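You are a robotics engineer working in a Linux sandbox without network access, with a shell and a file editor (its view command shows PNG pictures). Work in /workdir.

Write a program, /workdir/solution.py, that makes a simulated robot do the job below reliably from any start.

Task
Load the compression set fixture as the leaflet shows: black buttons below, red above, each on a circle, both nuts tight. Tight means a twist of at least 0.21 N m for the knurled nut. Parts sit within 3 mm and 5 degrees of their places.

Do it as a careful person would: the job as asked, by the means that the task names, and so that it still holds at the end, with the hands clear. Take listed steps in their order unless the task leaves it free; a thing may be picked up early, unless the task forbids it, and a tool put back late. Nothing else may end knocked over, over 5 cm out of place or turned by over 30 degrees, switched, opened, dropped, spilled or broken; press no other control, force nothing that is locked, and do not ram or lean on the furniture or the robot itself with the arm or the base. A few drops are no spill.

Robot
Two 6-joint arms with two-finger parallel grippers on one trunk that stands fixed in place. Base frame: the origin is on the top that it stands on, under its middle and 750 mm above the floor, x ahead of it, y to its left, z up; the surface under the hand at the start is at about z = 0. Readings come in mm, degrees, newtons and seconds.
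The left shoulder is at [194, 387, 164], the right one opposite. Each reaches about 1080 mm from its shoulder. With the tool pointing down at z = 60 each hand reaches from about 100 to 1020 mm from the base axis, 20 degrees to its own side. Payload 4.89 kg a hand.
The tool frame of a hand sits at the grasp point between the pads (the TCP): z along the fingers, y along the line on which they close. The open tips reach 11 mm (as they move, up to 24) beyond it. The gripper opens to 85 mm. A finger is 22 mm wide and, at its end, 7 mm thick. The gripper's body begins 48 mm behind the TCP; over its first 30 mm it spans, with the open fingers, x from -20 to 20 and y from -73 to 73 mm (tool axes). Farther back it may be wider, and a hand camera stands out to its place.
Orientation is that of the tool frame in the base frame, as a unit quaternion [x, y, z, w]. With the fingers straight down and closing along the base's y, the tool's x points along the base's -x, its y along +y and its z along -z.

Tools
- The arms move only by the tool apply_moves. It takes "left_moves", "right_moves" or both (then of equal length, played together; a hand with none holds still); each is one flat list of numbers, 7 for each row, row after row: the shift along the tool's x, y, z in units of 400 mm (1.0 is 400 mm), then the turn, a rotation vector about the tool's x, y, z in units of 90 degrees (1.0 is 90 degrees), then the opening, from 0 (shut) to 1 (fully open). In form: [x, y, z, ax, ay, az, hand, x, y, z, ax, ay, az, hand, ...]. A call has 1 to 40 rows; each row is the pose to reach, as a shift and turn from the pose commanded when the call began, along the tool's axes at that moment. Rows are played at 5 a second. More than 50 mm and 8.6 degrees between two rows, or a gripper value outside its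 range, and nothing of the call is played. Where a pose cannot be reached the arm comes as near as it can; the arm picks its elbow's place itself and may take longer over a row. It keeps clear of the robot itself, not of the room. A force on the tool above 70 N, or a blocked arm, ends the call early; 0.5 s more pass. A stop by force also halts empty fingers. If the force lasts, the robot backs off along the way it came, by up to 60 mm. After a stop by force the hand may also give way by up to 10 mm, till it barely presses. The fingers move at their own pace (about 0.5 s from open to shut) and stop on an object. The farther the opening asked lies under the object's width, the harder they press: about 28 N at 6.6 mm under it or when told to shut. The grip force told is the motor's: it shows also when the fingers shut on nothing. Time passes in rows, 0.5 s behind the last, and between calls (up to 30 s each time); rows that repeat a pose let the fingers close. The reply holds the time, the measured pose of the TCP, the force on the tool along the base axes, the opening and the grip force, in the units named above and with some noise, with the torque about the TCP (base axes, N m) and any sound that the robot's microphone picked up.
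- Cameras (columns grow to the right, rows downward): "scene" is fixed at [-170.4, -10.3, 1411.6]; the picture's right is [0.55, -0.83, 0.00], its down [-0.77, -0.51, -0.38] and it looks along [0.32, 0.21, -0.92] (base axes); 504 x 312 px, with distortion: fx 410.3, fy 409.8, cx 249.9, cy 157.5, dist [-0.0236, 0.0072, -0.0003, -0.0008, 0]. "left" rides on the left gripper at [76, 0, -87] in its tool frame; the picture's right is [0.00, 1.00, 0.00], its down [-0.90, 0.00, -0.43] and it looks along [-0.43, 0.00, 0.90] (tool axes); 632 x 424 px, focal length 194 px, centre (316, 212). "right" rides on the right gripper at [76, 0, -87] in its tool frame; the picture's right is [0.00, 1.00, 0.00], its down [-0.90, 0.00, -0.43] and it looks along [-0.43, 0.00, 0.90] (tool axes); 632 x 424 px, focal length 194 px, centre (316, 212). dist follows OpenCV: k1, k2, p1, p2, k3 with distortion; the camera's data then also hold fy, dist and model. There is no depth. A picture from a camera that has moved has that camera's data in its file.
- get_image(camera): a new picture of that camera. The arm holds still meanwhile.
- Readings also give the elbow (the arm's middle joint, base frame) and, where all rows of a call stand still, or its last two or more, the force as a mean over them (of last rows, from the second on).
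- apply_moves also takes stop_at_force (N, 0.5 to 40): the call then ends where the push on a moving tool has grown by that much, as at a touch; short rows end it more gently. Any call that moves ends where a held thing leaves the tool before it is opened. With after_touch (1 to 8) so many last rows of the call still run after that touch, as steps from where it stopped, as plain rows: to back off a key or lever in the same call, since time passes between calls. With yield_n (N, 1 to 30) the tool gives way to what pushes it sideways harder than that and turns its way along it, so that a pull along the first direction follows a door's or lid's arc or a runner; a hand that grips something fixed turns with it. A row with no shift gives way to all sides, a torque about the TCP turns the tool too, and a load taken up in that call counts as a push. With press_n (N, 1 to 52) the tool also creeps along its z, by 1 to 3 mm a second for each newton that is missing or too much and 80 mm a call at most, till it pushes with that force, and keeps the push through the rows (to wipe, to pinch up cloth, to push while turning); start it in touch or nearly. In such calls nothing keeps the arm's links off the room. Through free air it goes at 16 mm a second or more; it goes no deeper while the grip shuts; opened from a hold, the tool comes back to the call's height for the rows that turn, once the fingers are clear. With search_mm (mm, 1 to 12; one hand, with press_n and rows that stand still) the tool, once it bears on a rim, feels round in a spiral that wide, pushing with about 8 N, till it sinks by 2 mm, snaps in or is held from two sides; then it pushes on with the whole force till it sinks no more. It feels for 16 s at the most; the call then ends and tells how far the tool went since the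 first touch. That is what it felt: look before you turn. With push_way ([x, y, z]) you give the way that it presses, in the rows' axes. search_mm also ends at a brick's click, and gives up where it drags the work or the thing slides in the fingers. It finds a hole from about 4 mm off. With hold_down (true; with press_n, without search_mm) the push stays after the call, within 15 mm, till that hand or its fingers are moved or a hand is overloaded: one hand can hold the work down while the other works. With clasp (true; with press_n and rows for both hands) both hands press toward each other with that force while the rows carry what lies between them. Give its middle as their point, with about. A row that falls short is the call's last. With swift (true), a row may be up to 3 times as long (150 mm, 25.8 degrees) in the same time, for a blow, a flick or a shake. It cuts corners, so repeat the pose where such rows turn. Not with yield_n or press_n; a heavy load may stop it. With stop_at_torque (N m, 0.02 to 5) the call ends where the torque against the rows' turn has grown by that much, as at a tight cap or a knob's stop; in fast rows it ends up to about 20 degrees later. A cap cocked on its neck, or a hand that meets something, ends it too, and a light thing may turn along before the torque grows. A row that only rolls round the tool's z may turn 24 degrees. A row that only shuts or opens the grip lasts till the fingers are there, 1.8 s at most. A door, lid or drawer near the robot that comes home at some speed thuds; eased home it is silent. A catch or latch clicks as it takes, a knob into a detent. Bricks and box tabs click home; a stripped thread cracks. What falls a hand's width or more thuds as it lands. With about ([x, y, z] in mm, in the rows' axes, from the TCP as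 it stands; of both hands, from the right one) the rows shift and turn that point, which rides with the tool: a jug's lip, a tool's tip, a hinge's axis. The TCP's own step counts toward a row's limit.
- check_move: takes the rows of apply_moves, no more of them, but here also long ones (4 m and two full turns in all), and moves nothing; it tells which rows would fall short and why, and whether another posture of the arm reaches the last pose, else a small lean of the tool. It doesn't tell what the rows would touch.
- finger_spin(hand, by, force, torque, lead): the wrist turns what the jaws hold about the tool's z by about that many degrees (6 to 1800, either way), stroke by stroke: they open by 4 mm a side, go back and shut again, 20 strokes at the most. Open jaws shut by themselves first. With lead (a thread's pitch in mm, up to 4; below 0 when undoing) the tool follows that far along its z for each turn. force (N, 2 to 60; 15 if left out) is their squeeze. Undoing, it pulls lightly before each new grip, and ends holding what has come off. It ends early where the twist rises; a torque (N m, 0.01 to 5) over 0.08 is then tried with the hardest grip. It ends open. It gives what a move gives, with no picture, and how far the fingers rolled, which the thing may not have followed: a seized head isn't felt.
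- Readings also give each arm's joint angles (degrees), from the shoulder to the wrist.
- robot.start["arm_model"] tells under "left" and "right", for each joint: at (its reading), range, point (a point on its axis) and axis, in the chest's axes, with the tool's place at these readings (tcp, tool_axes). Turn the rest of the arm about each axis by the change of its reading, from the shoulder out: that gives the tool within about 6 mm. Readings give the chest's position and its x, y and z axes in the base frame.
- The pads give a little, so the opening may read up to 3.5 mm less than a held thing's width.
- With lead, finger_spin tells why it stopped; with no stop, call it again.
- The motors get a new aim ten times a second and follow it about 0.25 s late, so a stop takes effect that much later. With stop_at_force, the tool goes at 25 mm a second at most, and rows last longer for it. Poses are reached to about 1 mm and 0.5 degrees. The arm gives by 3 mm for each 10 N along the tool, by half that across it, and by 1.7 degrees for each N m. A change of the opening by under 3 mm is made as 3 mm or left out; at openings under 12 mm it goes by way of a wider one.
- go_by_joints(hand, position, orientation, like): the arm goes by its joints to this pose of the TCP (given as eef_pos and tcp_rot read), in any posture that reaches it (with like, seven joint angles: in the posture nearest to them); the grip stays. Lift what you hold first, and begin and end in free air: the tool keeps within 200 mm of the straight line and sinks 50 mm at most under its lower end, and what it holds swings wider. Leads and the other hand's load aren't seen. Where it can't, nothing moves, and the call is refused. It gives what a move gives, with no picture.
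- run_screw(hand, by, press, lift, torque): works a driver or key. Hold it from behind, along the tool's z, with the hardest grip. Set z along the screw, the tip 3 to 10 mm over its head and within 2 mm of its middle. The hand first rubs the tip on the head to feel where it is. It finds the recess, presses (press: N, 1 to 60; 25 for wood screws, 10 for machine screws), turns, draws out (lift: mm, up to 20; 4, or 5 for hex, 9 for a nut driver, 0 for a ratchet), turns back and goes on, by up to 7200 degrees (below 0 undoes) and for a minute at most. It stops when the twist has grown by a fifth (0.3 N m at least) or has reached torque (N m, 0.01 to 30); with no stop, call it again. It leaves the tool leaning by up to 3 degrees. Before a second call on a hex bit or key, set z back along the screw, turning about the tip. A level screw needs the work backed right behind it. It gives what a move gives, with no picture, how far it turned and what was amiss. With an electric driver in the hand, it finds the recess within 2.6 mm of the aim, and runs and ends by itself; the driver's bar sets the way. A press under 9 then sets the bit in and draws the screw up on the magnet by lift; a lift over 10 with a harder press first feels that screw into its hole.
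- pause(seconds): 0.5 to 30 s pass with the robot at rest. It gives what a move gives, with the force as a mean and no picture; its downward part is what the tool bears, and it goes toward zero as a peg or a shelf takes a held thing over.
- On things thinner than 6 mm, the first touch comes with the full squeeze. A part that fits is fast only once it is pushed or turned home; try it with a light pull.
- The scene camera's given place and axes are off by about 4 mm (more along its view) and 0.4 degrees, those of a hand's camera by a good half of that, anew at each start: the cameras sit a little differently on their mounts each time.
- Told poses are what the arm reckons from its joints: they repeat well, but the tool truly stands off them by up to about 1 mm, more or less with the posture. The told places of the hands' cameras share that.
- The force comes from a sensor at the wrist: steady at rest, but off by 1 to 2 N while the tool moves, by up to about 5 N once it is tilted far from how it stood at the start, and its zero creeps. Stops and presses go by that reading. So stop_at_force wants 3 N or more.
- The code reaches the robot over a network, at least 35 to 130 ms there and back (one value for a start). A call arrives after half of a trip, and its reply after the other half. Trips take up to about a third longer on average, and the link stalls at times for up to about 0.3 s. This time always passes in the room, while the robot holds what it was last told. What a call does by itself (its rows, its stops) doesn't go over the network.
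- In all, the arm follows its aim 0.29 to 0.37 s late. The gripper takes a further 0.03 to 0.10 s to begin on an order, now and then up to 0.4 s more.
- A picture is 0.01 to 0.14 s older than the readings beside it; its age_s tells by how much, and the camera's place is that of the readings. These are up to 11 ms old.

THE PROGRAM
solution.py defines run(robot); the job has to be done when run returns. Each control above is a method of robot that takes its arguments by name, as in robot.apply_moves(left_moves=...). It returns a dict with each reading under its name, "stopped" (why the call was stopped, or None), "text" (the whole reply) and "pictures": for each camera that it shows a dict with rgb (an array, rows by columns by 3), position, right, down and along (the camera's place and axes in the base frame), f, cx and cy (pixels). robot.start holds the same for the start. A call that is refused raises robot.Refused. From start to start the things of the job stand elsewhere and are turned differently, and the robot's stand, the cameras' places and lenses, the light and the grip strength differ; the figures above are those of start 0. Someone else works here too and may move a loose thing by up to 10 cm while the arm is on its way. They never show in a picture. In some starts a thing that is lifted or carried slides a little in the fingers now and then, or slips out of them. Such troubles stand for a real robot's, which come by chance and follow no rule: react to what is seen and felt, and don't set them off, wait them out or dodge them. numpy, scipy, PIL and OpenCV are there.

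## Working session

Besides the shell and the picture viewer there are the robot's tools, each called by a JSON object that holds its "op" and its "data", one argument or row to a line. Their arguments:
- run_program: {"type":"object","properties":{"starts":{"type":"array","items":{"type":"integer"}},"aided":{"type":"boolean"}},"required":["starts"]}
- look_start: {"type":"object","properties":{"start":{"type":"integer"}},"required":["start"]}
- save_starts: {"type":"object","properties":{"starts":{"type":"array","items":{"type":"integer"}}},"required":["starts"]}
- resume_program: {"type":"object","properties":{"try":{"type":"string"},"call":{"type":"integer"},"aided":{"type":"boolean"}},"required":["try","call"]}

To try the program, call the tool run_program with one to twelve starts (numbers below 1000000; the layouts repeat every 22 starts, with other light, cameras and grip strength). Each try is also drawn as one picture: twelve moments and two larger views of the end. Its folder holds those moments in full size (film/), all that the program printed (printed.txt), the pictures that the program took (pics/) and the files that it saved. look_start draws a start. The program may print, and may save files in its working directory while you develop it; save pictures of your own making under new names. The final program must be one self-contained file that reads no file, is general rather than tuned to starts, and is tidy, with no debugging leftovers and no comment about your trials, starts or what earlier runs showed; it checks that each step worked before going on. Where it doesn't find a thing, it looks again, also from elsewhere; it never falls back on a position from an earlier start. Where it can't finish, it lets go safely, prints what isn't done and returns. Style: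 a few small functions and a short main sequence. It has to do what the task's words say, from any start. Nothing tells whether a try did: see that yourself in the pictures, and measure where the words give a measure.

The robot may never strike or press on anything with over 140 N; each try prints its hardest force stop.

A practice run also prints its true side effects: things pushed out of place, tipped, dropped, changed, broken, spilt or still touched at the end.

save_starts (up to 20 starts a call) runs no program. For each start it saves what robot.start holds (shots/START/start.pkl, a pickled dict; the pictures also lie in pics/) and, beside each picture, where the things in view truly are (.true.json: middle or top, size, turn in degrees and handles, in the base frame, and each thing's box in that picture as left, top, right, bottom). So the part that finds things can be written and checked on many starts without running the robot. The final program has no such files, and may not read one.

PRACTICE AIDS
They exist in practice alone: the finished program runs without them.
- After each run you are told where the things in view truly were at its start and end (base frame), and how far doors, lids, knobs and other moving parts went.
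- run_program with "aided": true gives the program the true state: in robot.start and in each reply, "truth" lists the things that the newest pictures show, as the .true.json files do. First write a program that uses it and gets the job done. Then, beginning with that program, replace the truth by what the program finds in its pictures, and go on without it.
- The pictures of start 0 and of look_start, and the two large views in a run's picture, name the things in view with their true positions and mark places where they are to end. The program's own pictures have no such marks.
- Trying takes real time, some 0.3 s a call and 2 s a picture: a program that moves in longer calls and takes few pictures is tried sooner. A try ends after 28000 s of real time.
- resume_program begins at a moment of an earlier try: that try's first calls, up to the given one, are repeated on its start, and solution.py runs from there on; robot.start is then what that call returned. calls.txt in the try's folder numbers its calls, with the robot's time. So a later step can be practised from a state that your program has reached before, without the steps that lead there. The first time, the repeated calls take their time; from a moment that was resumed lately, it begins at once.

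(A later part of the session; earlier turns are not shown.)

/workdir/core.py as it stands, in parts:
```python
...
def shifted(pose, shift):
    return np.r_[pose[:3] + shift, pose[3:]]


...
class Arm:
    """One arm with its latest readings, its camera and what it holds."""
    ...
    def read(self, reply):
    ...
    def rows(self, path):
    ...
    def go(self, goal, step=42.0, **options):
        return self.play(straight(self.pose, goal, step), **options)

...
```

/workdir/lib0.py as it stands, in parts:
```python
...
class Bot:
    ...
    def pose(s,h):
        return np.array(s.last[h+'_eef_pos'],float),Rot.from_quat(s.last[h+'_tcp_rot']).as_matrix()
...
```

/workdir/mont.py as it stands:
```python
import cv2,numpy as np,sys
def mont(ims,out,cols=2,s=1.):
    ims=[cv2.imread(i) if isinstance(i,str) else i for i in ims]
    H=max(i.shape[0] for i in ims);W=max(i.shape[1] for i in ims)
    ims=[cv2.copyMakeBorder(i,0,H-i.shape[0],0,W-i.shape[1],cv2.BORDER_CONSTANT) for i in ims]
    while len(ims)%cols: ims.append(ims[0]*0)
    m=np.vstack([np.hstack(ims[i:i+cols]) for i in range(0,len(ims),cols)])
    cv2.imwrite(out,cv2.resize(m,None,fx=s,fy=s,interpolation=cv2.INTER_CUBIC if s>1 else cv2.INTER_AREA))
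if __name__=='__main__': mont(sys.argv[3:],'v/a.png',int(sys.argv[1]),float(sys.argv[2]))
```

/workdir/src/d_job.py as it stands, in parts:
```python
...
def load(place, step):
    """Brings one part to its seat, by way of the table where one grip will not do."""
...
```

```bash
cd /workdir && cut -c1-230 runs/007_start0/log.txt | grep -v "pic [0-9]" | sed -n '38,200p'
```

```text
  #64 t104 l16  [289.7, 246.5, 125.1] [35.6  0.1  0.1] F [0.4, -0.4, -0.6] T [0.04, 0.07, -0.01] w 85.2 0.0  left joints allow a turn about the tool's z of: [220.0, -130.0]
  #67 t109 l16  [290.4, 245.5, 124.9] [125.7   0.3  -0. ] F [0.0, -0.7, -0.1] T [0.08, 0.0, 0.0] w 85.2 0.0  left joints allow a turn about the tool's z of: [310.0, -40.0]
  #70 t111 l5  [290.6, 245.8, 200.5] [125.7  -0.2  -0.2] F [-0.1, -0.3, 0.0] T [0.04, -0.01, -0.01] w 85.2 0.0  left joints allow a turn about the tool's z of: [310.0, -40.0]
  > adjust_camera list6 base[290.31 246.08   0.  ]y90.1 -> ([-0.55  0.24 -0.34 -0.18  0.16  0.09],base[290.   244.47   0.  ]y90.2)
< calibrate None
> load  (ring,-76.00,18.00)
  > hover  left list72
    #73 t118 l15  [372.6, 102.2, 219.8] [31.  0.  0.] F [0.0, 0.4, 0.4] T [-0.05, 0.02, 0.0] w 35.2 0.1  left joints allow a turn about the tool's z of: [230.0, -110.0]
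    #74 t121 l15  [405.4, -4.9, 106.2] [-30.    0.1  -0.1] F [0.2, -0.7, 1.3] T [0.1, 0.04, 0.0] w 35.2 0.0  left joints allow a turn about the tool's z of: [180.0, -160.0]
  < hover [405.35  -4.44  25.47 -30.     0.     0.  ]
  > pick  left ring[405.35  -4.44   0.  ]y0.0 [405.35  -4.44  25.47 -30.     0.     0.  ]
    > look_closely left ring[405.35  -4.44   0.  ]y0.0
    < look_closely ring[408.85  -6.33   0.  ]y0.0
    #76 t123 l4  [409.0, -6.1, 51.2] [-30.    0.1  -0.1] F [0.5, 0.0, 0.6] T [0.0, 0.07, 0.02] w 35.2 0.0  left joints allow a turn about the tool's z of: [180.0, -160.0]
    #77 t126 l8 {'stop_at_force': 8} [409.1, -6.2, 25.6] [-30.   -0.3   0.1] F [0.4, -0.4, -0.1] T [0.05, 0.06, 0.02] w 35.2 0.1  left joints allow a turn about the tool's z of: [180.0, -160.0]
    #78 t127 l4  [409.1, -6.2, 25.6] [-30.   -0.3   0.1] F [0.5, -0.5, -0.1] T [0.09, 0.08, 0.02] w 23.2 27.3  left joints allow a turn about the tool's z of: [180.0, -160.0]
    #80 t129 l4  [409.1, -6.7, 106.3] [-30.   -0.    0.4] F [-0.1, 0.4, -0.9] T [-0.04, -0.01, -0.01] w 23.2 27.7  left joints allow a turn about the tool's z of: [180.0, -160.0]
  < pick True
  > hover  left list22
    #82 t132 l10  [290.3, 168.1, 122.2] [-30.    0.1  -0.1] F [0.9, -0.7, -0.3] T [0.1, 0.12, 0.0] w 23.2 27.0  left joints allow a turn about the tool's z of: [170.0, -180.0]
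  < hover [290.65 168.56  43.6  -29.81   0.     0.  ]
  > put  left ring[290.26 168.47  18.  ]y90.2 [290.65 168.56  43.6  -29.81   0.     0.  ]
    #84 t134 l3  [290.0, 169.1, 101.3] [-29.5   0.1  -0.3] F [-0.2, 0.0, -0.1] T [0.01, -0.02, 0.0] w 23.2 27.2  left joints allow a turn about the tool's z of: [170.0, -180.0]
    #85 t135 l3  [291.7, 168.7, 96.1] [-29.9   0.1   0.2] F [0.1, -0.4, 0.0] T [0.04, 0.02, 0.01] w 23.2 27.2  left joints allow a turn about the tool's z of: [170.0, -180.0]
    #86 t136 l3  [290.7, 167.9, 94.9] [-29.9   0.1   0.2] F [-0.2, 0.3, -0.2] T [-0.03, -0.03, 0.02] w 23.2 28.0  left joints allow a turn about the tool's z of: [170.0, -180.0]
    #87 t138 l3  [290.3, 169.0, 95.7] [-29.9  -0.4  -0.5] F [-0.1, -0.1, 0.0] T [0.02, -0.02, 0.0] w 23.2 27.2  left joints allow a turn about the tool's z of: [170.0, -180.0]
    #88 t139 l3  [290.4, 168.7, 95.5] [-29.5   0.3   0.2] F [-0.3, 0.0, 0.1] T [0.0, -0.05, -0.02] w 23.2 27.4  left joints allow a turn about the tool's z of: [170.0, -180.0]
    #90 t142 l9 {'stop_at_force': 5} [290.5, 168.3, 88.8] [-30.   -0.1   0. ] F [0.0, 0.1, -0.2] T [-0.02, 0.01, 0.02] w 23.2 27.3  left joints allow a turn about the tool's z of: [170.0, -180.0]
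    #91 t145 l13 {'stop_at_force': 8} [291.0, 168.2, 46.4] [-29.5  -0.1   0. ] F [0.6, -0.3, 0.0] T [0.04, 0.08, 0.02] w 23.2 27.4  left joints allow a turn about the tool's z of: [170.0, -180.0]
    #92 t147 l7 {'stop_at_force': 4} [290.9, 168.6, 42.8] [-30.    0.2   0.2] F [-0.4, 0.5, 3.3] T [-0.08, 0.01, -0.01] w 23.2 27.3  left joints allow a turn about the tool's z of: [170.0, -180.0]
    #93 t149 l4  [290.9, 168.7, 41.6] [-30.    0.2   0.2] F [0.3, 0.0, 0.2] T [0.01, 0.04, 0.0] w 35.5 0.0  left joints allow a turn about the tool's z of: [170.0, -180.0]
    #94 t151 l4  [290.4, 169.3, 123.7] [-29.5  -0.1  -0.2] F [0.5, -0.1, -0.5] T [0.02, 0.09, -0.01] w 35.5 0.0  left joints allow a turn about the tool's z of: [170.0, -180.0]
  < put None
< load None
> load  (ring,76.00,18.00)
  > hover  left list69
    #97 t156 l12  [520.7, -45.7, 105.2] [-45.2  -0.1   0. ] F [-0.1, -0.1, 0.1] T [0.02, 0.01, 0.01] w 35.5 0.1  left joints allow a turn about the tool's z of: [160.0, -180.0]
  < hover [521.47 -45.03  25.47 -45.     0.     0.  ]
  > pick  left ring[521.47 -45.03   0.  ]y0.0 [521.47 -45.03  25.47 -45.     0.     0.  ]
    > look_closely left ring[521.47 -45.03   0.  ]y0.0
    < look_closely ring[524.01 -46.51   0.  ]y0.0
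    #99 t158 l4  [523.8, -46.7, 51.7] [-45.    0.1  -0. ] F [0.0, -0.1, 0.2] T [0.01, 0.01, 0.0] w 35.5 0.1  left joints allow a turn about the tool's z of: [160.0, -180.0]
    #100 t160 l8 {'stop_at_force': 8} [524.1, -46.7, 25.8] [-45.    0.1  -0. ] F [0.6, -0.4, 0.3] T [0.06, 0.1, 0.0] w 35.5 0.1  left joints allow a turn about the tool's z of: [160.0, -180.0]
    #101 t162 l4  [524.1, -46.7, 25.9] [-45.    0.1  -0. ] F [0.4, -0.4, 0.3] T [0.05, 0.09, -0.01] w 23.6 27.4  left joints allow a turn about the tool's z of: [160.0, -180.0]
    #103 t164 l4  [524.4, -46.3, 105.3] [-45.    0.1  -0. ] F [0.5, 0.1, -0.7] T [-0.02, 0.06, -0.01] w 23.6 27.8  left joints allow a turn about the tool's z of: [160.0, -180.0]
  < pick True
  > hover  left list22
    #105 t167 l13  [402.7, 209.2, 218.5] [20.9  0.  -0.2] F [0.4, -0.5, -0.3] T [0.1, 0.06, -0.02] w 23.6 27.1  left joints allow a turn about the tool's z of: [200.0, -140.0]
    #106 t170 l12  [289.7, 320.9, 124.7] [60.3 -0.1 -0.1] F [-0.4, -0.2, 0.1] T [0.04, -0.06, 0.0] w 23.6 26.8  left joints allow a turn about the tool's z of: [220.0, -120.0]
  < hover [289.91 320.55  43.9   60.19   0.     0.  ]
  > put  left ring[289.75 320.47  18.  ]y90.2 [289.91 320.55  43.9   60.19   0.     0.  ]
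    #108 t172 l3  [289.5, 320.3, 100.2] [60.3 -0.1 -0.1] F [0.5, -0.1, -0.1] T [0.02, 0.07, 0.01] w 23.6 27.0  left joints allow a turn about the tool's z of: [220.0, -120.0]
    #109 t173 l3  [290.4, 321.0, 96.0] [60.3 -0.1 -0.1] F [0.0, -0.7, -0.4] T [0.11, 0.01, 0.0] w 23.6 27.2  left joints allow a turn about the tool's z of: [220.0, -120.0]
    #110 t175 l3  [289.9, 320.4, 96.0] [59.9  0.2  0.1] F [0.3, -0.4, -0.1] T [0.06, 0.04, 0.01] w 23.6 26.7  left joints allow a turn about the tool's z of: [220.0, -120.0]
    #112 t177 l10 {'stop_at_force': 5} [290.3, 321.1, 91.6] [60.3 -0.1  0.1] F [0.2, 0.0, 0.4] T [0.03, 0.02, 0.01] w 23.6 27.4 stopped in row 9 (left hand): the force on the tool changed by as much as was asked; the commanded pos
    #113 t180 l14 {'stop_at_force': 8} [290.6, 321.2, 55.0] [60.3 -0.1  0.1] F [0.7, 0.7, -0.8] T [0.0, 0.06, -0.02] w 23.2 27.0 stopped in row 12 (left hand): the force on the tool changed by as much as was asked; the commanded p
    #114 t182 l16 {'stop_at_force': 4} [290.4, 321.4, 54.1] [60.3 -0.1  0.1] F [0.3, 0.6, -0.5] T [-0.01, 0.01, -0.01] w 23.2 27.1 stopped in row 4 (left hand): the force on the tool changed by as much as was asked; the commanded 
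    #115 t184 l4  [289.5, 321.0, 54.3] [60.3 -0.1  0.1] F [0.2, 0.1, 0.1] T [-0.01, 0.04, -0.01] w 35.5 0.0  left joints allow a turn about the tool's z of: [220.0, -120.0]
    #116 t186 l4  [290.3, 319.9, 124.3] [60.3  0.1 -0.1] F [0.0, 0.0, -0.4] T [0.0, 0.0, -0.01] w 35.5 0.1  left joints allow a turn about the tool's z of: [220.0, -120.0]
  < put None
< load None
> load  (black,-40.00,18.00)
  > hover  left list70
    #119 t191 l15  [463.5, -17.4, 105.3] [-15.1  -0.1   0.2] F [0.7, -0.2, 0.5] T [0.03, 0.12, 0.0] w 40.4 0.2  left joints allow a turn about the tool's z of: [190.0, -150.0]
  < hover [464.44 -17.38  25.19 -15.     0.     0.  ]
  > pick  left black[464.44 -17.38   0.  ]y0.0 [464.44 -17.38  25.19 -15.     0.     0.  ]
    > look_closely left black[464.44 -17.38   0.  ]y0.0
    < look_closely black[466.23 -18.4    0.  ]y0.0
    #121 t193 l4  [466.3, -18.6, 50.8] [-15.1   0.2  -0.3] F [0.2, -0.5, 0.3] T [0.06, 0.02, -0.01] w 40.4 0.1  left joints allow a turn about the tool's z of: [190.0, -150.0]
    #122 t195 l8 {'stop_at_force': 8} [466.0, -18.6, 25.8] [-15.1  -0.1   0.2] F [0.2, 0.0, 0.4] T [0.01, 0.02, 0.0] w 40.4 0.0  left joints allow a turn about the tool's z of: [190.0, -150.0]
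    #123 t197 l4  [466.0, -18.6, 25.9] [-15.1  -0.1   0.2] F [0.5, 0.3, 0.2] T [-0.02, 0.09, 0.01] w 27.6 26.4  left joints allow a turn about the tool's z of: [190.0, -150.0]
    #125 t198 l4  [466.7, -17.9, 104.7] [-15.1  -0.2  -0.3] F [0.1, -0.4, -0.6] T [0.05, 0.01, 0.0] w 20.8 0.0 stopped in row 4 (left hand): the held thing left the tool; the commanded pose is now the measured one left joints allo
  < pick False
  > hover  left list72
    #127 t203 l14  [157.0, -67.1, 106.0] [-75.2  -0.    0.2] F [0.4, 0.3, 0.3] T [-0.04, 0.07, 0.01] w 40.0 0.0  left joints allow a turn about the tool's z of: [160.0, -180.0]
  < hover [157.11 -67.46  25.19 -75.     0.     0.  ]
  > pick  left black[157.11 -67.46   0.  ]y0.0 [157.11 -67.46  25.19 -75.     0.     0.  ]
    > look_closely left black[157.11 -67.46   0.  ]y0.0
    < look_closely black[157.77 -69.63   0.  ]y0.0
    #129 t205 l4  [157.3, -69.7, 50.7] [-74.7   0.1   0.1] F [0.5, 0.1, 0.3] T [0.0, 0.06, 0.02] w 40.0 0.0  left joints allow a turn about the tool's z of: [160.0, -180.0]
    #130 t207 l8 {'stop_at_force': 8} [157.5, -69.7, 24.7] [-75.2  -0.   -0.4] F [0.2, 0.0, 0.5] T [0.0, 0.02, 0.01] w 40.0 0.0  left joints allow a turn about the tool's z of: [160.0, -180.0]
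    #131 t209 l4  [157.5, -69.7, 24.8] [-75.2  -0.   -0.4] F [0.5, 0.0, 0.6] T [0.01, 0.06, 0.01] w 27.6 24.0  left joints allow a turn about the tool's z of: [160.0, -180.0]
    #133 t211 l4  [157.9, -69.2, 106.1] [-74.7   0.1   0.1] F [0.4, 0.0, -0.1] T [0.01, 0.06, 0.0] w 27.6 23.5  left joints allow a turn about the tool's z of: [160.0, -180.0]
  < pick True
  > hover  left list14
    #135 t214 l13  [290.4, 203.5, 122.1] [-90.   -0.1   0.2] F [-0.4, -0.4, 0.1] T [0.07, -0.05, 0.0] w 27.6 23.8  left joints allow a turn about the tool's z of: [100.0, -240.0]
  < hover [289.68 204.46  42.8  -89.81   0.     0.  ]
  > put  left black[290.14 204.47  18.  ]y90.2 [289.68 204.46  42.8  -89.81   0.     0.  ]
    #137 t216 l4  [289.3, 204.3, 57.2] [-90.   0.   0.] F [0.4, -0.5, 0.1] T [0.08, 0.06, 0.01] w 27.6 23.8  left joints allow a turn about the tool's z of: [100.0, -240.0]
    #138 t217 l3  [289.9, 204.9, 47.6] [-89.5   0.    0. ] F [0.1, 0.0, 0.5] T [0.0, 0.02, 0.01] w 27.6 24.1  left joints allow a turn about the tool's z of: [100.0, -240.0]
    #139 t219 l3  [290.0, 204.9, 47.6] [-90.   0.   0.] F [0.4, -0.2, 0.2] T [0.03, 0.05, 0.01] w 27.6 23.9  left joints allow a turn about the tool's z of: [100.0, -240.0]
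    #140 t220 l3  [289.4, 204.4, 48.1] [-90.   0.   0.] F [0.5, 0.2, 0.1] T [-0.02, 0.08, 0.01] w 27.6 24.6  left joints allow a turn about the tool's z of: [100.0, -240.0]
    #142 t222 l3 {'stop_at_force': 8} [289.4, 204.4, 46.0] [-89.5   0.    0. ] F [0.7, 0.7, 0.0] T [-0.09, 0.1, -0.01] w 27.6 24.2  left joints allow a turn about the tool's z of: [100.0, -240.0]
    #143 t224 l8 {'stop_at_force': 4} [289.3, 204.4, 41.9] [-90.   0.   0.] F [0.7, 0.2, 0.9] T [0.0, 0.07, 0.02] w 27.6 24.2 stopped in row 7 (left hand): the force on the tool changed by as much as was asked; the commanded pose 
    #144 t226 l4  [289.2, 204.3, 41.8] [-90.   0.   0.] F [0.2, 0.0, 0.3] T [0.01, 0.04, 0.01] w 40.4 0.0  left joints allow a turn about the tool's z of: [100.0, -240.0]
    #145 t227 l4  [290.0, 204.5, 122.8] [-89.5  -0.1  -0.2] F [0.7, 0.2, -0.5] T [-0.04, 0.1, -0.01] w 40.4 0.1  left joints allow a turn about the tool's z of: [100.0, -240.0]
  < put None
< load None
> load  (black,0.00,18.00)
  > park  left
    #148 t232 l17  [415.2, 488.6, 341.0] [-18.1  -0.3  -0.3] F [0.1, -0.6, -0.6] T [0.08, -0.01, 0.0] w 40.4 0.1  left joints allow a turn about the tool's z of: [120.0, -220.0]
    #149 t236 l17  [22.6, 850.4, 341.6] [93.4 -0.3 -0.3] F [0.6, -0.2, -0.1] T [0.05, 0.08, 0.01] w 40.4 0.0  left joints allow a turn about the tool's z of: [150.0, -190.0]
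    #150 t241 l17  [-349.2, 669.7, 432.0] [164.8  -0.2   0.1] F [-0.1, 0.0, -0.6] T [0.01, -0.01, 0.0] w 40.4 0.0  left joints allow a turn about the tool's z of: [170.0, -170.0]
  < park None
  > hover  right list68
    #152 t245 r16  [394.1, 26.5, 219.9] [47.2  0.5 -0.2] F [-0.3, 0.1, -0.2] T [0.0, -0.04, 0.0] w 40.0 0.0  right joints allow a turn about the tool's z of: [180.0, -160.0]
    #153 t249 r16  [137.0, 276.8, 106.4] [89.8 -0.5 -0.2] F [-0.3, -0.2, 0.4] T [0.03, -0.06, 0.03] w 40.0 0.0  right joints allow a turn about the tool's z of: [190.0, -150.0]
  < hover [136.69 276.6   25.19  90.     0.     0.  ]
  > pick  right black[136.69 276.6    0.  ]y0.0 [136.69 276.6   25.19  90.     0.     0.  ]
    > look_closely right black[136.69 276.6    0.  ]y0.0
    < look_closely black[137.17 278.15   0.  ]y0.0
    #155 t251 r4  [137.4, 278.2, 52.0] [90.4  0.1  0.1] F [-0.5, -0.1, 0.1] T [0.02, -0.07, 0.02] w 40.0 0.0  right joints allow a turn about the tool's z of: [120.0, -150.0]
    #156 t253 r8 {'stop_at_force': 8} [137.4, 278.0, 24.6] [89.9  0.2  0.1] F [-0.1, 0.4, 0.3] T [-0.05, -0.02, 0.01] w 40.0 0.2  right joints allow a turn about the tool's z of: [40.0, -90.0]
    #157 t255 r4  [137.4, 278.0, 24.8] [89.9  0.2  0.1] F [-0.3, 0.6, 0.4] T [-0.05, -0.04, 0.02] w 27.6 21.6  right joints allow a turn about the tool's z of: [120.0, -150.0]
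    #159 t257 r4  [136.7, 277.8, 105.3] [89.8 -0.2  0. ] F [-0.2, 0.4, 0.1] T [-0.03, -0.03, -0.01] w 27.6 21.4  right joints allow a turn about the tool's z of: [190.0, -150.0]
  < pick True
  > hover  right list13
    #161 t259 r8  [290.5, 246.1, 122.5] [89.8 -0.2  0. ] F [-0.5, 0.2, 0.1] T [-0.02, -0.07, 0.01] w 27.6 21.8  right joints allow a turn about the tool's z of: [200.0, -140.0]
  < hover [290.51 245.83  42.8   90.1    0.     0.  ]
  > put  right black[290.31 246.08  18.  ]y90.1 [290.51 245.83  42.8   90.1    0.     0.  ]
    #163 t261 r4  [291.2, 245.8, 56.7] [90.4 -0.2 -0. ] F [-0.1, 0.1, 0.2] T [0.0, -0.03, 0.01] w 27.6 21.3  right joints allow a turn about the tool's z of: [200.0, -140.0]
    #164 t263 r3  [289.6, 246.0, 47.7] [90.   0.2 -0.2] F [0.1, 0.2, 0.4] T [-0.01, 0.0, 0.01] w 27.6 21.3  right joints allow a turn about the tool's z of: [200.0, -140.0]
    #165 t266 r3  [291.2, 245.6, 47.7] [90.  -0.2  0.1] F [0.0, 0.1, 0.2] T [-0.01, -0.01, 0.01] w 27.6 21.5  right joints allow a turn about the tool's z of: [200.0, -140.0]
    #166 t267 r3  [290.1, 245.8, 48.2] [90.5  0.3 -0.2] F [0.0, 0.2, 0.2] T [-0.01, 0.0, 0.0] w 27.6 21.0  right joints allow a turn about the tool's z of: [200.0, -140.0]
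    #167 t268 r3  [290.2, 245.7, 48.3] [90.  -0.2  0.2] F [-0.1, -0.1, 0.0] T [0.04, -0.02, 0.0] w 27.6 20.7  right joints allow a turn about the tool's z of: [200.0, -140.0]
    #169 t270 r3 {'stop_at_force': 8} [291.0, 246.3, 45.1] [90.  -0.2  0.2] F [0.0, 0.5, 0.3] T [-0.07, 0.01, 0.01] w 27.6 21.4  right joints allow a turn about the tool's z of: [200.0, -140.0]
    #170 t272 r7 {'stop_at_force': 4} [290.7, 245.8, 41.8] [90.   0.2 -0.2] F [0.2, 0.7, 2.6] T [-0.02, -0.01, 0.01] w 27.6 21.5  right joints allow a turn about the tool's z of: [200.0, -140.0]
    #171 t274 r4  [290.5, 245.8, 40.8] [90.   0.2 -0.2] F [-0.2, 0.4, 0.3] T [-0.04, -0.01, 0.0] w 39.6 0.1  right joints allow a turn about the tool's z of: [200.0, -140.0]
    #172 t275 r4  [290.3, 245.4, 123.2] [90.   0.2 -0.2] F [-0.1, 0.2, 0.0] T [-0.02, -0.02, -0.01] w 39.6 0.0  right joints allow a turn about the tool's z of: [200.0, -140.0]
  < put None
< load None
> load  (black,40.00,18.00)
```

```bash
cd /workdir && cat > rp.py <<'EOF'
import pickle,cv2,sys,glob,numpy as np
from mont import mont
def pics(run):
    d=glob.glob(f'runs/*{run}*' if 'start' not in run else f'runs/{run}')[0]
    P=pickle.load(open(d+'/pics.pkl','rb'))
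    for p in P: p['pic']['rgb']=cv2.imdecode(p['pic']['rgb'],1)
    return P
if __name__=='__main__':
    # rp.py RUN crop|full cols scale idx...
    P=pics(sys.argv[1]); ims=[]
    for i in map(int,sys.argv[5:]):
        im=P[i]['pic']['rgb'][...,::-1]
        im=(im[140:320,216:416] if sys.argv[2]=='crop' else im).copy()
        cv2.putText(im,str(i),(3,12),0,0.4,(0,0,255)); ims.append(im)
    mont(ims,'v/a.png',int(sys.argv[3]),float(sys.argv[4]))
EOF
grep -n "pic [0-9]" runs/007_start0/log.txt | tr -d ' ' | tr '\n' ' '; sed -n '/load  (black,40/,$p' runs/007_start0/log.txt; python3 rp.py 007 crop 4 1.6 20 21 22 23 24 25 26 27 28 29 30 31 32 33 34 35 36 41; tail -3 runs/007_start0/calls.txt; grep -n "^12[3-6]" runs/007_start0/calls.txt
```

```text
6:#5pic0 8:#8pic1 10:#11pic2 16:#17pic3 18:#20pic4 20:#23pic5 22:#26pic6 24:#29pic7 28:#32pic8 31:#36pic9 33:#39pic10 35:#42pic11 37:#45pic12 39:#48pic13 49:#55pic14 52:#59pic15 54:#62pic16 56:#65pic17 58:#68pic18 60:#71pic19 70:#75pic20 75:#79pic21 82:#83pic22 88:#89pic23 94:#95pic24 103:#98pic25 108:#102pic26 116:#107pic27 120:#111pic28 126:#117pic29 135:#120pic30 140:#124pic31 148:#128pic32 153:#132pic33 160:#136pic34 165:#141pic35 170:#146pic36 185:#154pic37 190:#158pic38 197:#162pic39 203:#168pic40 208:#173pic41 > load  (black,40.00,18.00)
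171 273.9 s apply_moves
172 275.4 s apply_moves
173 275.6 s get_image
123:123 196.9 s apply_moves
124:124 197.1 s get_image
125:125 198.2 s apply_moves
126:126 199.3 s check_move
```

View /workdir/v/a.png

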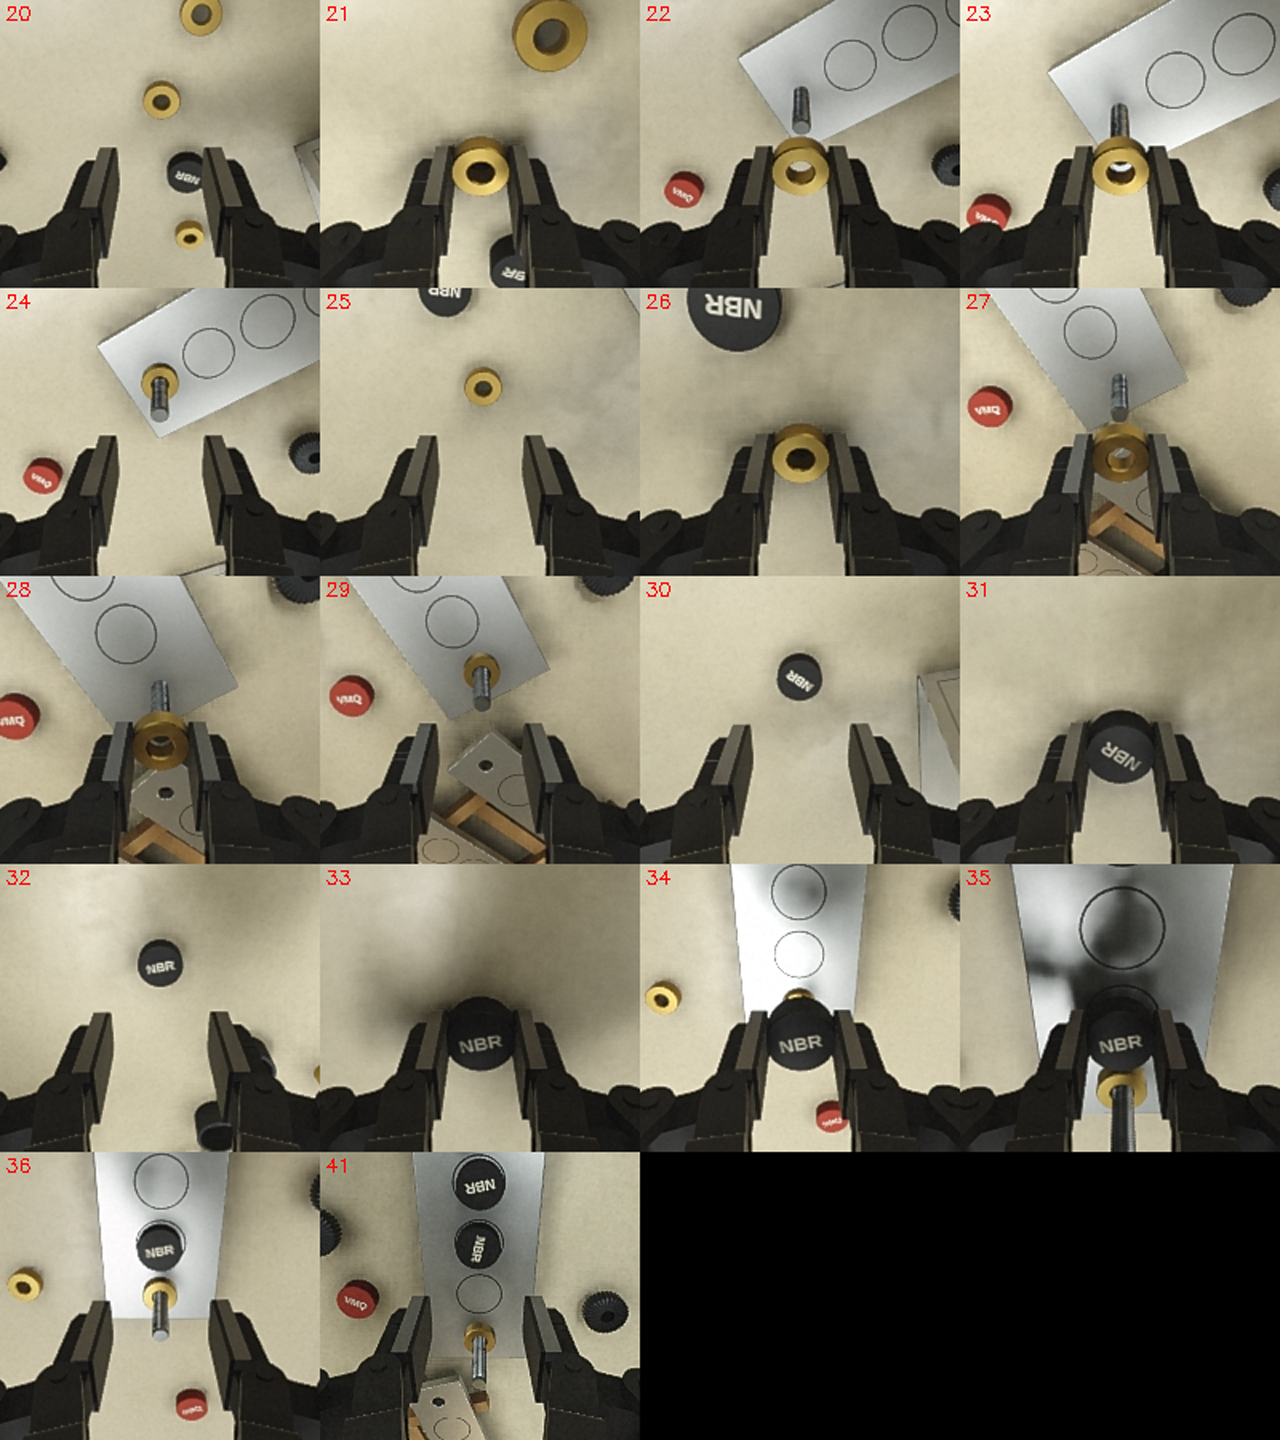

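View /workdir/runs/007_start0/film.png

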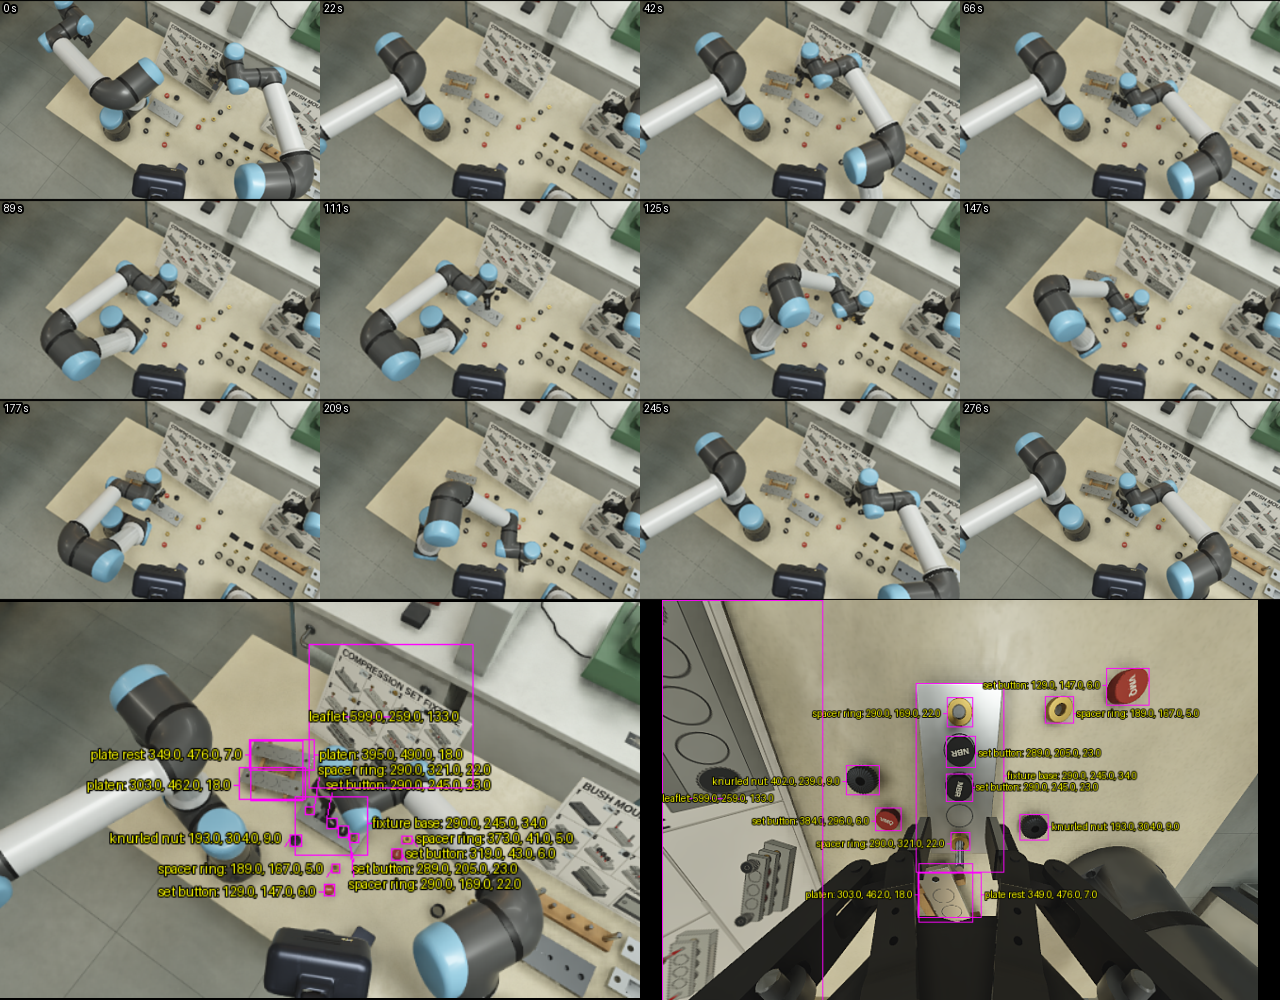

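```bash
cd /workdir && cat > exp_head.py <<'EOF'

np.set_printoptions(suppress=True, precision=2, linewidth=220)
def show(tag, arm, o=None):
    extra = [l for l in (o['text'].split('\n') if o else []) if not l.startswith(('time', 'left_', 'right_', 'chest','left j','right j')) and l.strip()]
    print(tag, o and o['time'], arm.pose.round(1), arm.force, 'tw', arm.twist, 'w', arm.gap, *extra)
def raw(tag, arm, path, **k):
    o = arm.read(arm.robot.apply_moves(**arm.rows(np.array(path)), **k)); show(tag, arm, o); return o
EOF
cat core.py exp_head.py > solution.py; cat >> solution.py <<'EOF'
def run(robot):
    arm = Arm(robot, 'left'); arm.opening = 16; p = arm.pose.copy(); show('start', arm)
    for off in [(0,0),(2,0),(0,-2.5),(-2,2.5)]:
        q = shifted(p, [*off, 0]); arm.go(q); show('at', arm)
        raw('search', arm, [arm.pose]*3, press_n=8, search_mm=4)
        arm.go(np.r_[arm.pose[:2], p[2:]], step=20); show('up', arm)
    for off in [(1,0),(2.5,0)]:
        q = shifted(p, [*off, 0]); arm.go(q); show('at', arm)
        raw('press', arm, [arm.pose]*20, press_n=6, yield_n=1.5)
        arm.go(np.r_[arm.pose[:2], p[2:]], step=20); show('up', arm)
    robot.get_image(camera='left')
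EOF
```

```text
(no output)
```

{"op": "resume_program", "data": {
  "try": "007_start0",
  "call": 88
}}

```text
start 0: the program ran to its end; ended at 201 s after 19 calls; force stops 4, the hardest at 70 N; side effects: cs spacer00 is still touched; picture: runs/008_start0/film.png
truly, at the start (base frame, mm): fixture base middle [290.0, 245.0, 34.0], turned -90.0 degrees; set button middle [137.0, 277.0, 6.0], turned 77.0 degrees; set button middle [466.0, -18.0, 6.0], turned -141.0 degrees; set button middle [158.0, -69.0, 6.0], turned 26.0 degrees; spacer ring middle [408.0, -5.0, 5.0], turned -12.0 degrees; spacer ring middle [523.0, -45.0, 5.0], turned -114.0 degrees; platen middle [303.0, 462.0, 18.0], turned -73.0 degrees; set button middle [384.0, 296.0, 6.0], turned 155.0 degrees; set button middle [129.0, 147.0, 6.0], turned 118.0 degrees; set button middle [319.0, 43.0, 6.0], turned 23.0 degrees; spacer ring middle [189.0, 167.0, 5.0], turned 136.0 degrees; spacer ring middle [373.0, 41.0, 5.0], turned -45.0 degrees; platen middle [395.0, 490.0, 18.0], turned -73.0 degrees; knurled nut middle [193.0, 304.0, 9.0], turned -124.0 degrees; knurled nut middle [402.0, 239.0, 9.0], turned 7.0 degrees; leaflet middle [599.0, 259.0, 133.0], turned -94.0 degrees
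truly, at the end (base frame, mm): fixture base middle [288.0, 245.0, 34.0], turned -91.0 degrees; set button middle [137.0, 277.0, 6.0], turned 77.0 degrees; set button middle [466.0, -18.0, 6.0], turned -141.0 degrees; set button middle [158.0, -69.0, 6.0], turned 26.0 degrees; spacer ring middle [292.0, 170.0, 74.0], turned -15.0 degrees; spacer ring middle [523.0, -45.0, 5.0], turned -114.0 degrees; platen middle [303.0, 462.0, 18.0], turned -73.0 degrees; set button middle [384.0, 296.0, 6.0], turned 155.0 degrees; set button middle [129.0, 147.0, 6.0], turned 118.0 degrees; set button middle [319.0, 43.0, 6.0], turned 23.0 degrees; spacer ring middle [189.0, 167.0, 5.0], turned 136.0 degrees; spacer ring middle [373.0, 41.0, 5.0], turned -45.0 degrees; platen middle [395.0, 490.0, 18.0], turned -73.0 degrees; knurled nut middle [193.0, 304.0, 9.0], turned -124.0 degrees; knurled nut middle [402.0, 239.0, 9.0], turned 7.0 degrees; inner tube middle [310.0, -129.0, 12.0], turned -90.0 degrees
   0.1] tw -0.02 w 23.2
at None [290.4 168.6  95.6 -29.5   0.3   0.2] [-0.5  0.1  0.3] tw -0.01 w 23.2
search 150.1 [291.  167.5  41.5 -29.4   0.4   0.7] [-0.2 -0.4  0.4] tw 0.0 w 23.2 the left tool went since the first touch: [0.0, -1.3, -1.2] stopped in row 3 (left hand): it sank and bears again, or is held from two sides; the commanded pose is now the measured one
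up None [291.2 167.7  95.7 -29.4   0.4   0.1] [ 0.1  0.2 -0.5] tw -0.01 w 23.2
at None [292.5 168.6  95.7 -29.4   0.4   0.1] [ 0.1 -0.2 -0.5] tw 0.0 w 23.2
search 159.6 [289.6 168.4  46.4 -29.5  -0.1  -0.3] [-5.1  0.5  3.6] tw 0.03 w 23.2 the left tool went since the first touch: [-2.5, -0.1, -44.8] stops so far: 1, the hardest at 70 N stopped in row 3 (left hand): the force on the tool passed its limit at 70 N (the readings are from after the stop); the commanded pose is now the measured one
up None [289.3 168.7  41.  -29.4   0.3  -0.1] [-0.1  1.1  1.5] tw -0.02 w 23.2
at None [290.6 166.2  96.2 -29.4   0.3  -0.1] [ 0.4  0.1 -0.4] tw -0.01 w 23.2
search 170.6 [288.7 168.4  41.3 -29.5   0.6   0.3] [-2.4  1.5  0.8] tw -0.01 w 23.2 the left tool went since the first touch: [-2.0, 2.2, -50.2] stops so far: 3, the hardest at 70 N stopped in row 3 (left hand): the force on the tool passed its limit at 70 N (the readings are from after the stop); the commanded pose is now the measured one
up None [288.6 167.8  95.5 -29.5   0.4   0.2] [ 0.  -0.3 -1. ] tw -0.02 w 23.2
at None [288.4 171.9  95.4 -29.5   0.    0.1] [ 0.3 -0.1 -0.3] tw -0.01 w 23.2
search 183.6 [287.  168.5  41.2 -29.5   0.3   0.1] [-4.6  2.1  3.1] tw -0.01 w 23.2 the left tool went since the first touch: [-1.6, -3.3, -50.3] stops so far: 4, the hardest at 70 N stopped in row 3 (left hand): the force on the tool passed its limit at 70 N (the readings are from after the stop); the commanded pose is now the measured one
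up None [287.4 168.4  95.9 -29.5   0.    0.1] [ 0.3 -0.1 -0.8] tw -0.01 w 23.2
at None [291.8 168.1  95.4 -29.5   0.    0.1] [-0.1 -0.6 -0.2] tw -0.01 w 23.2
press 191.5 [292.5 168.3  91.6 -29.6   0.9  -0.6] [-0.2  0.6  5.8] tw -0.01 w 23.2 stops so far: 4, the hardest at 70 N
up None [291.7 168.9  93.8 -29.5   0.4   0.1] [ 0.5 -0.6 -0.8] tw -0.01 w 23.2
at None [293.1 168.7  95.9 -29.7   0.4   0.1] [ 0.3 -0.3 -0.8] tw 0.0 w 23.2
press 199.1 [293.1 168.7  91.8 -29.7   0.3   0.1] [ 0.2 -1.5  5.5] tw 0.0 w 23.2 stops so far: 4, the hardest at 70 N
up None [292.6 169.4  93.5 -29.7   0.4   0.1] [ 0.5 -0.4 -0.8] tw -0.01 w 23.2
```

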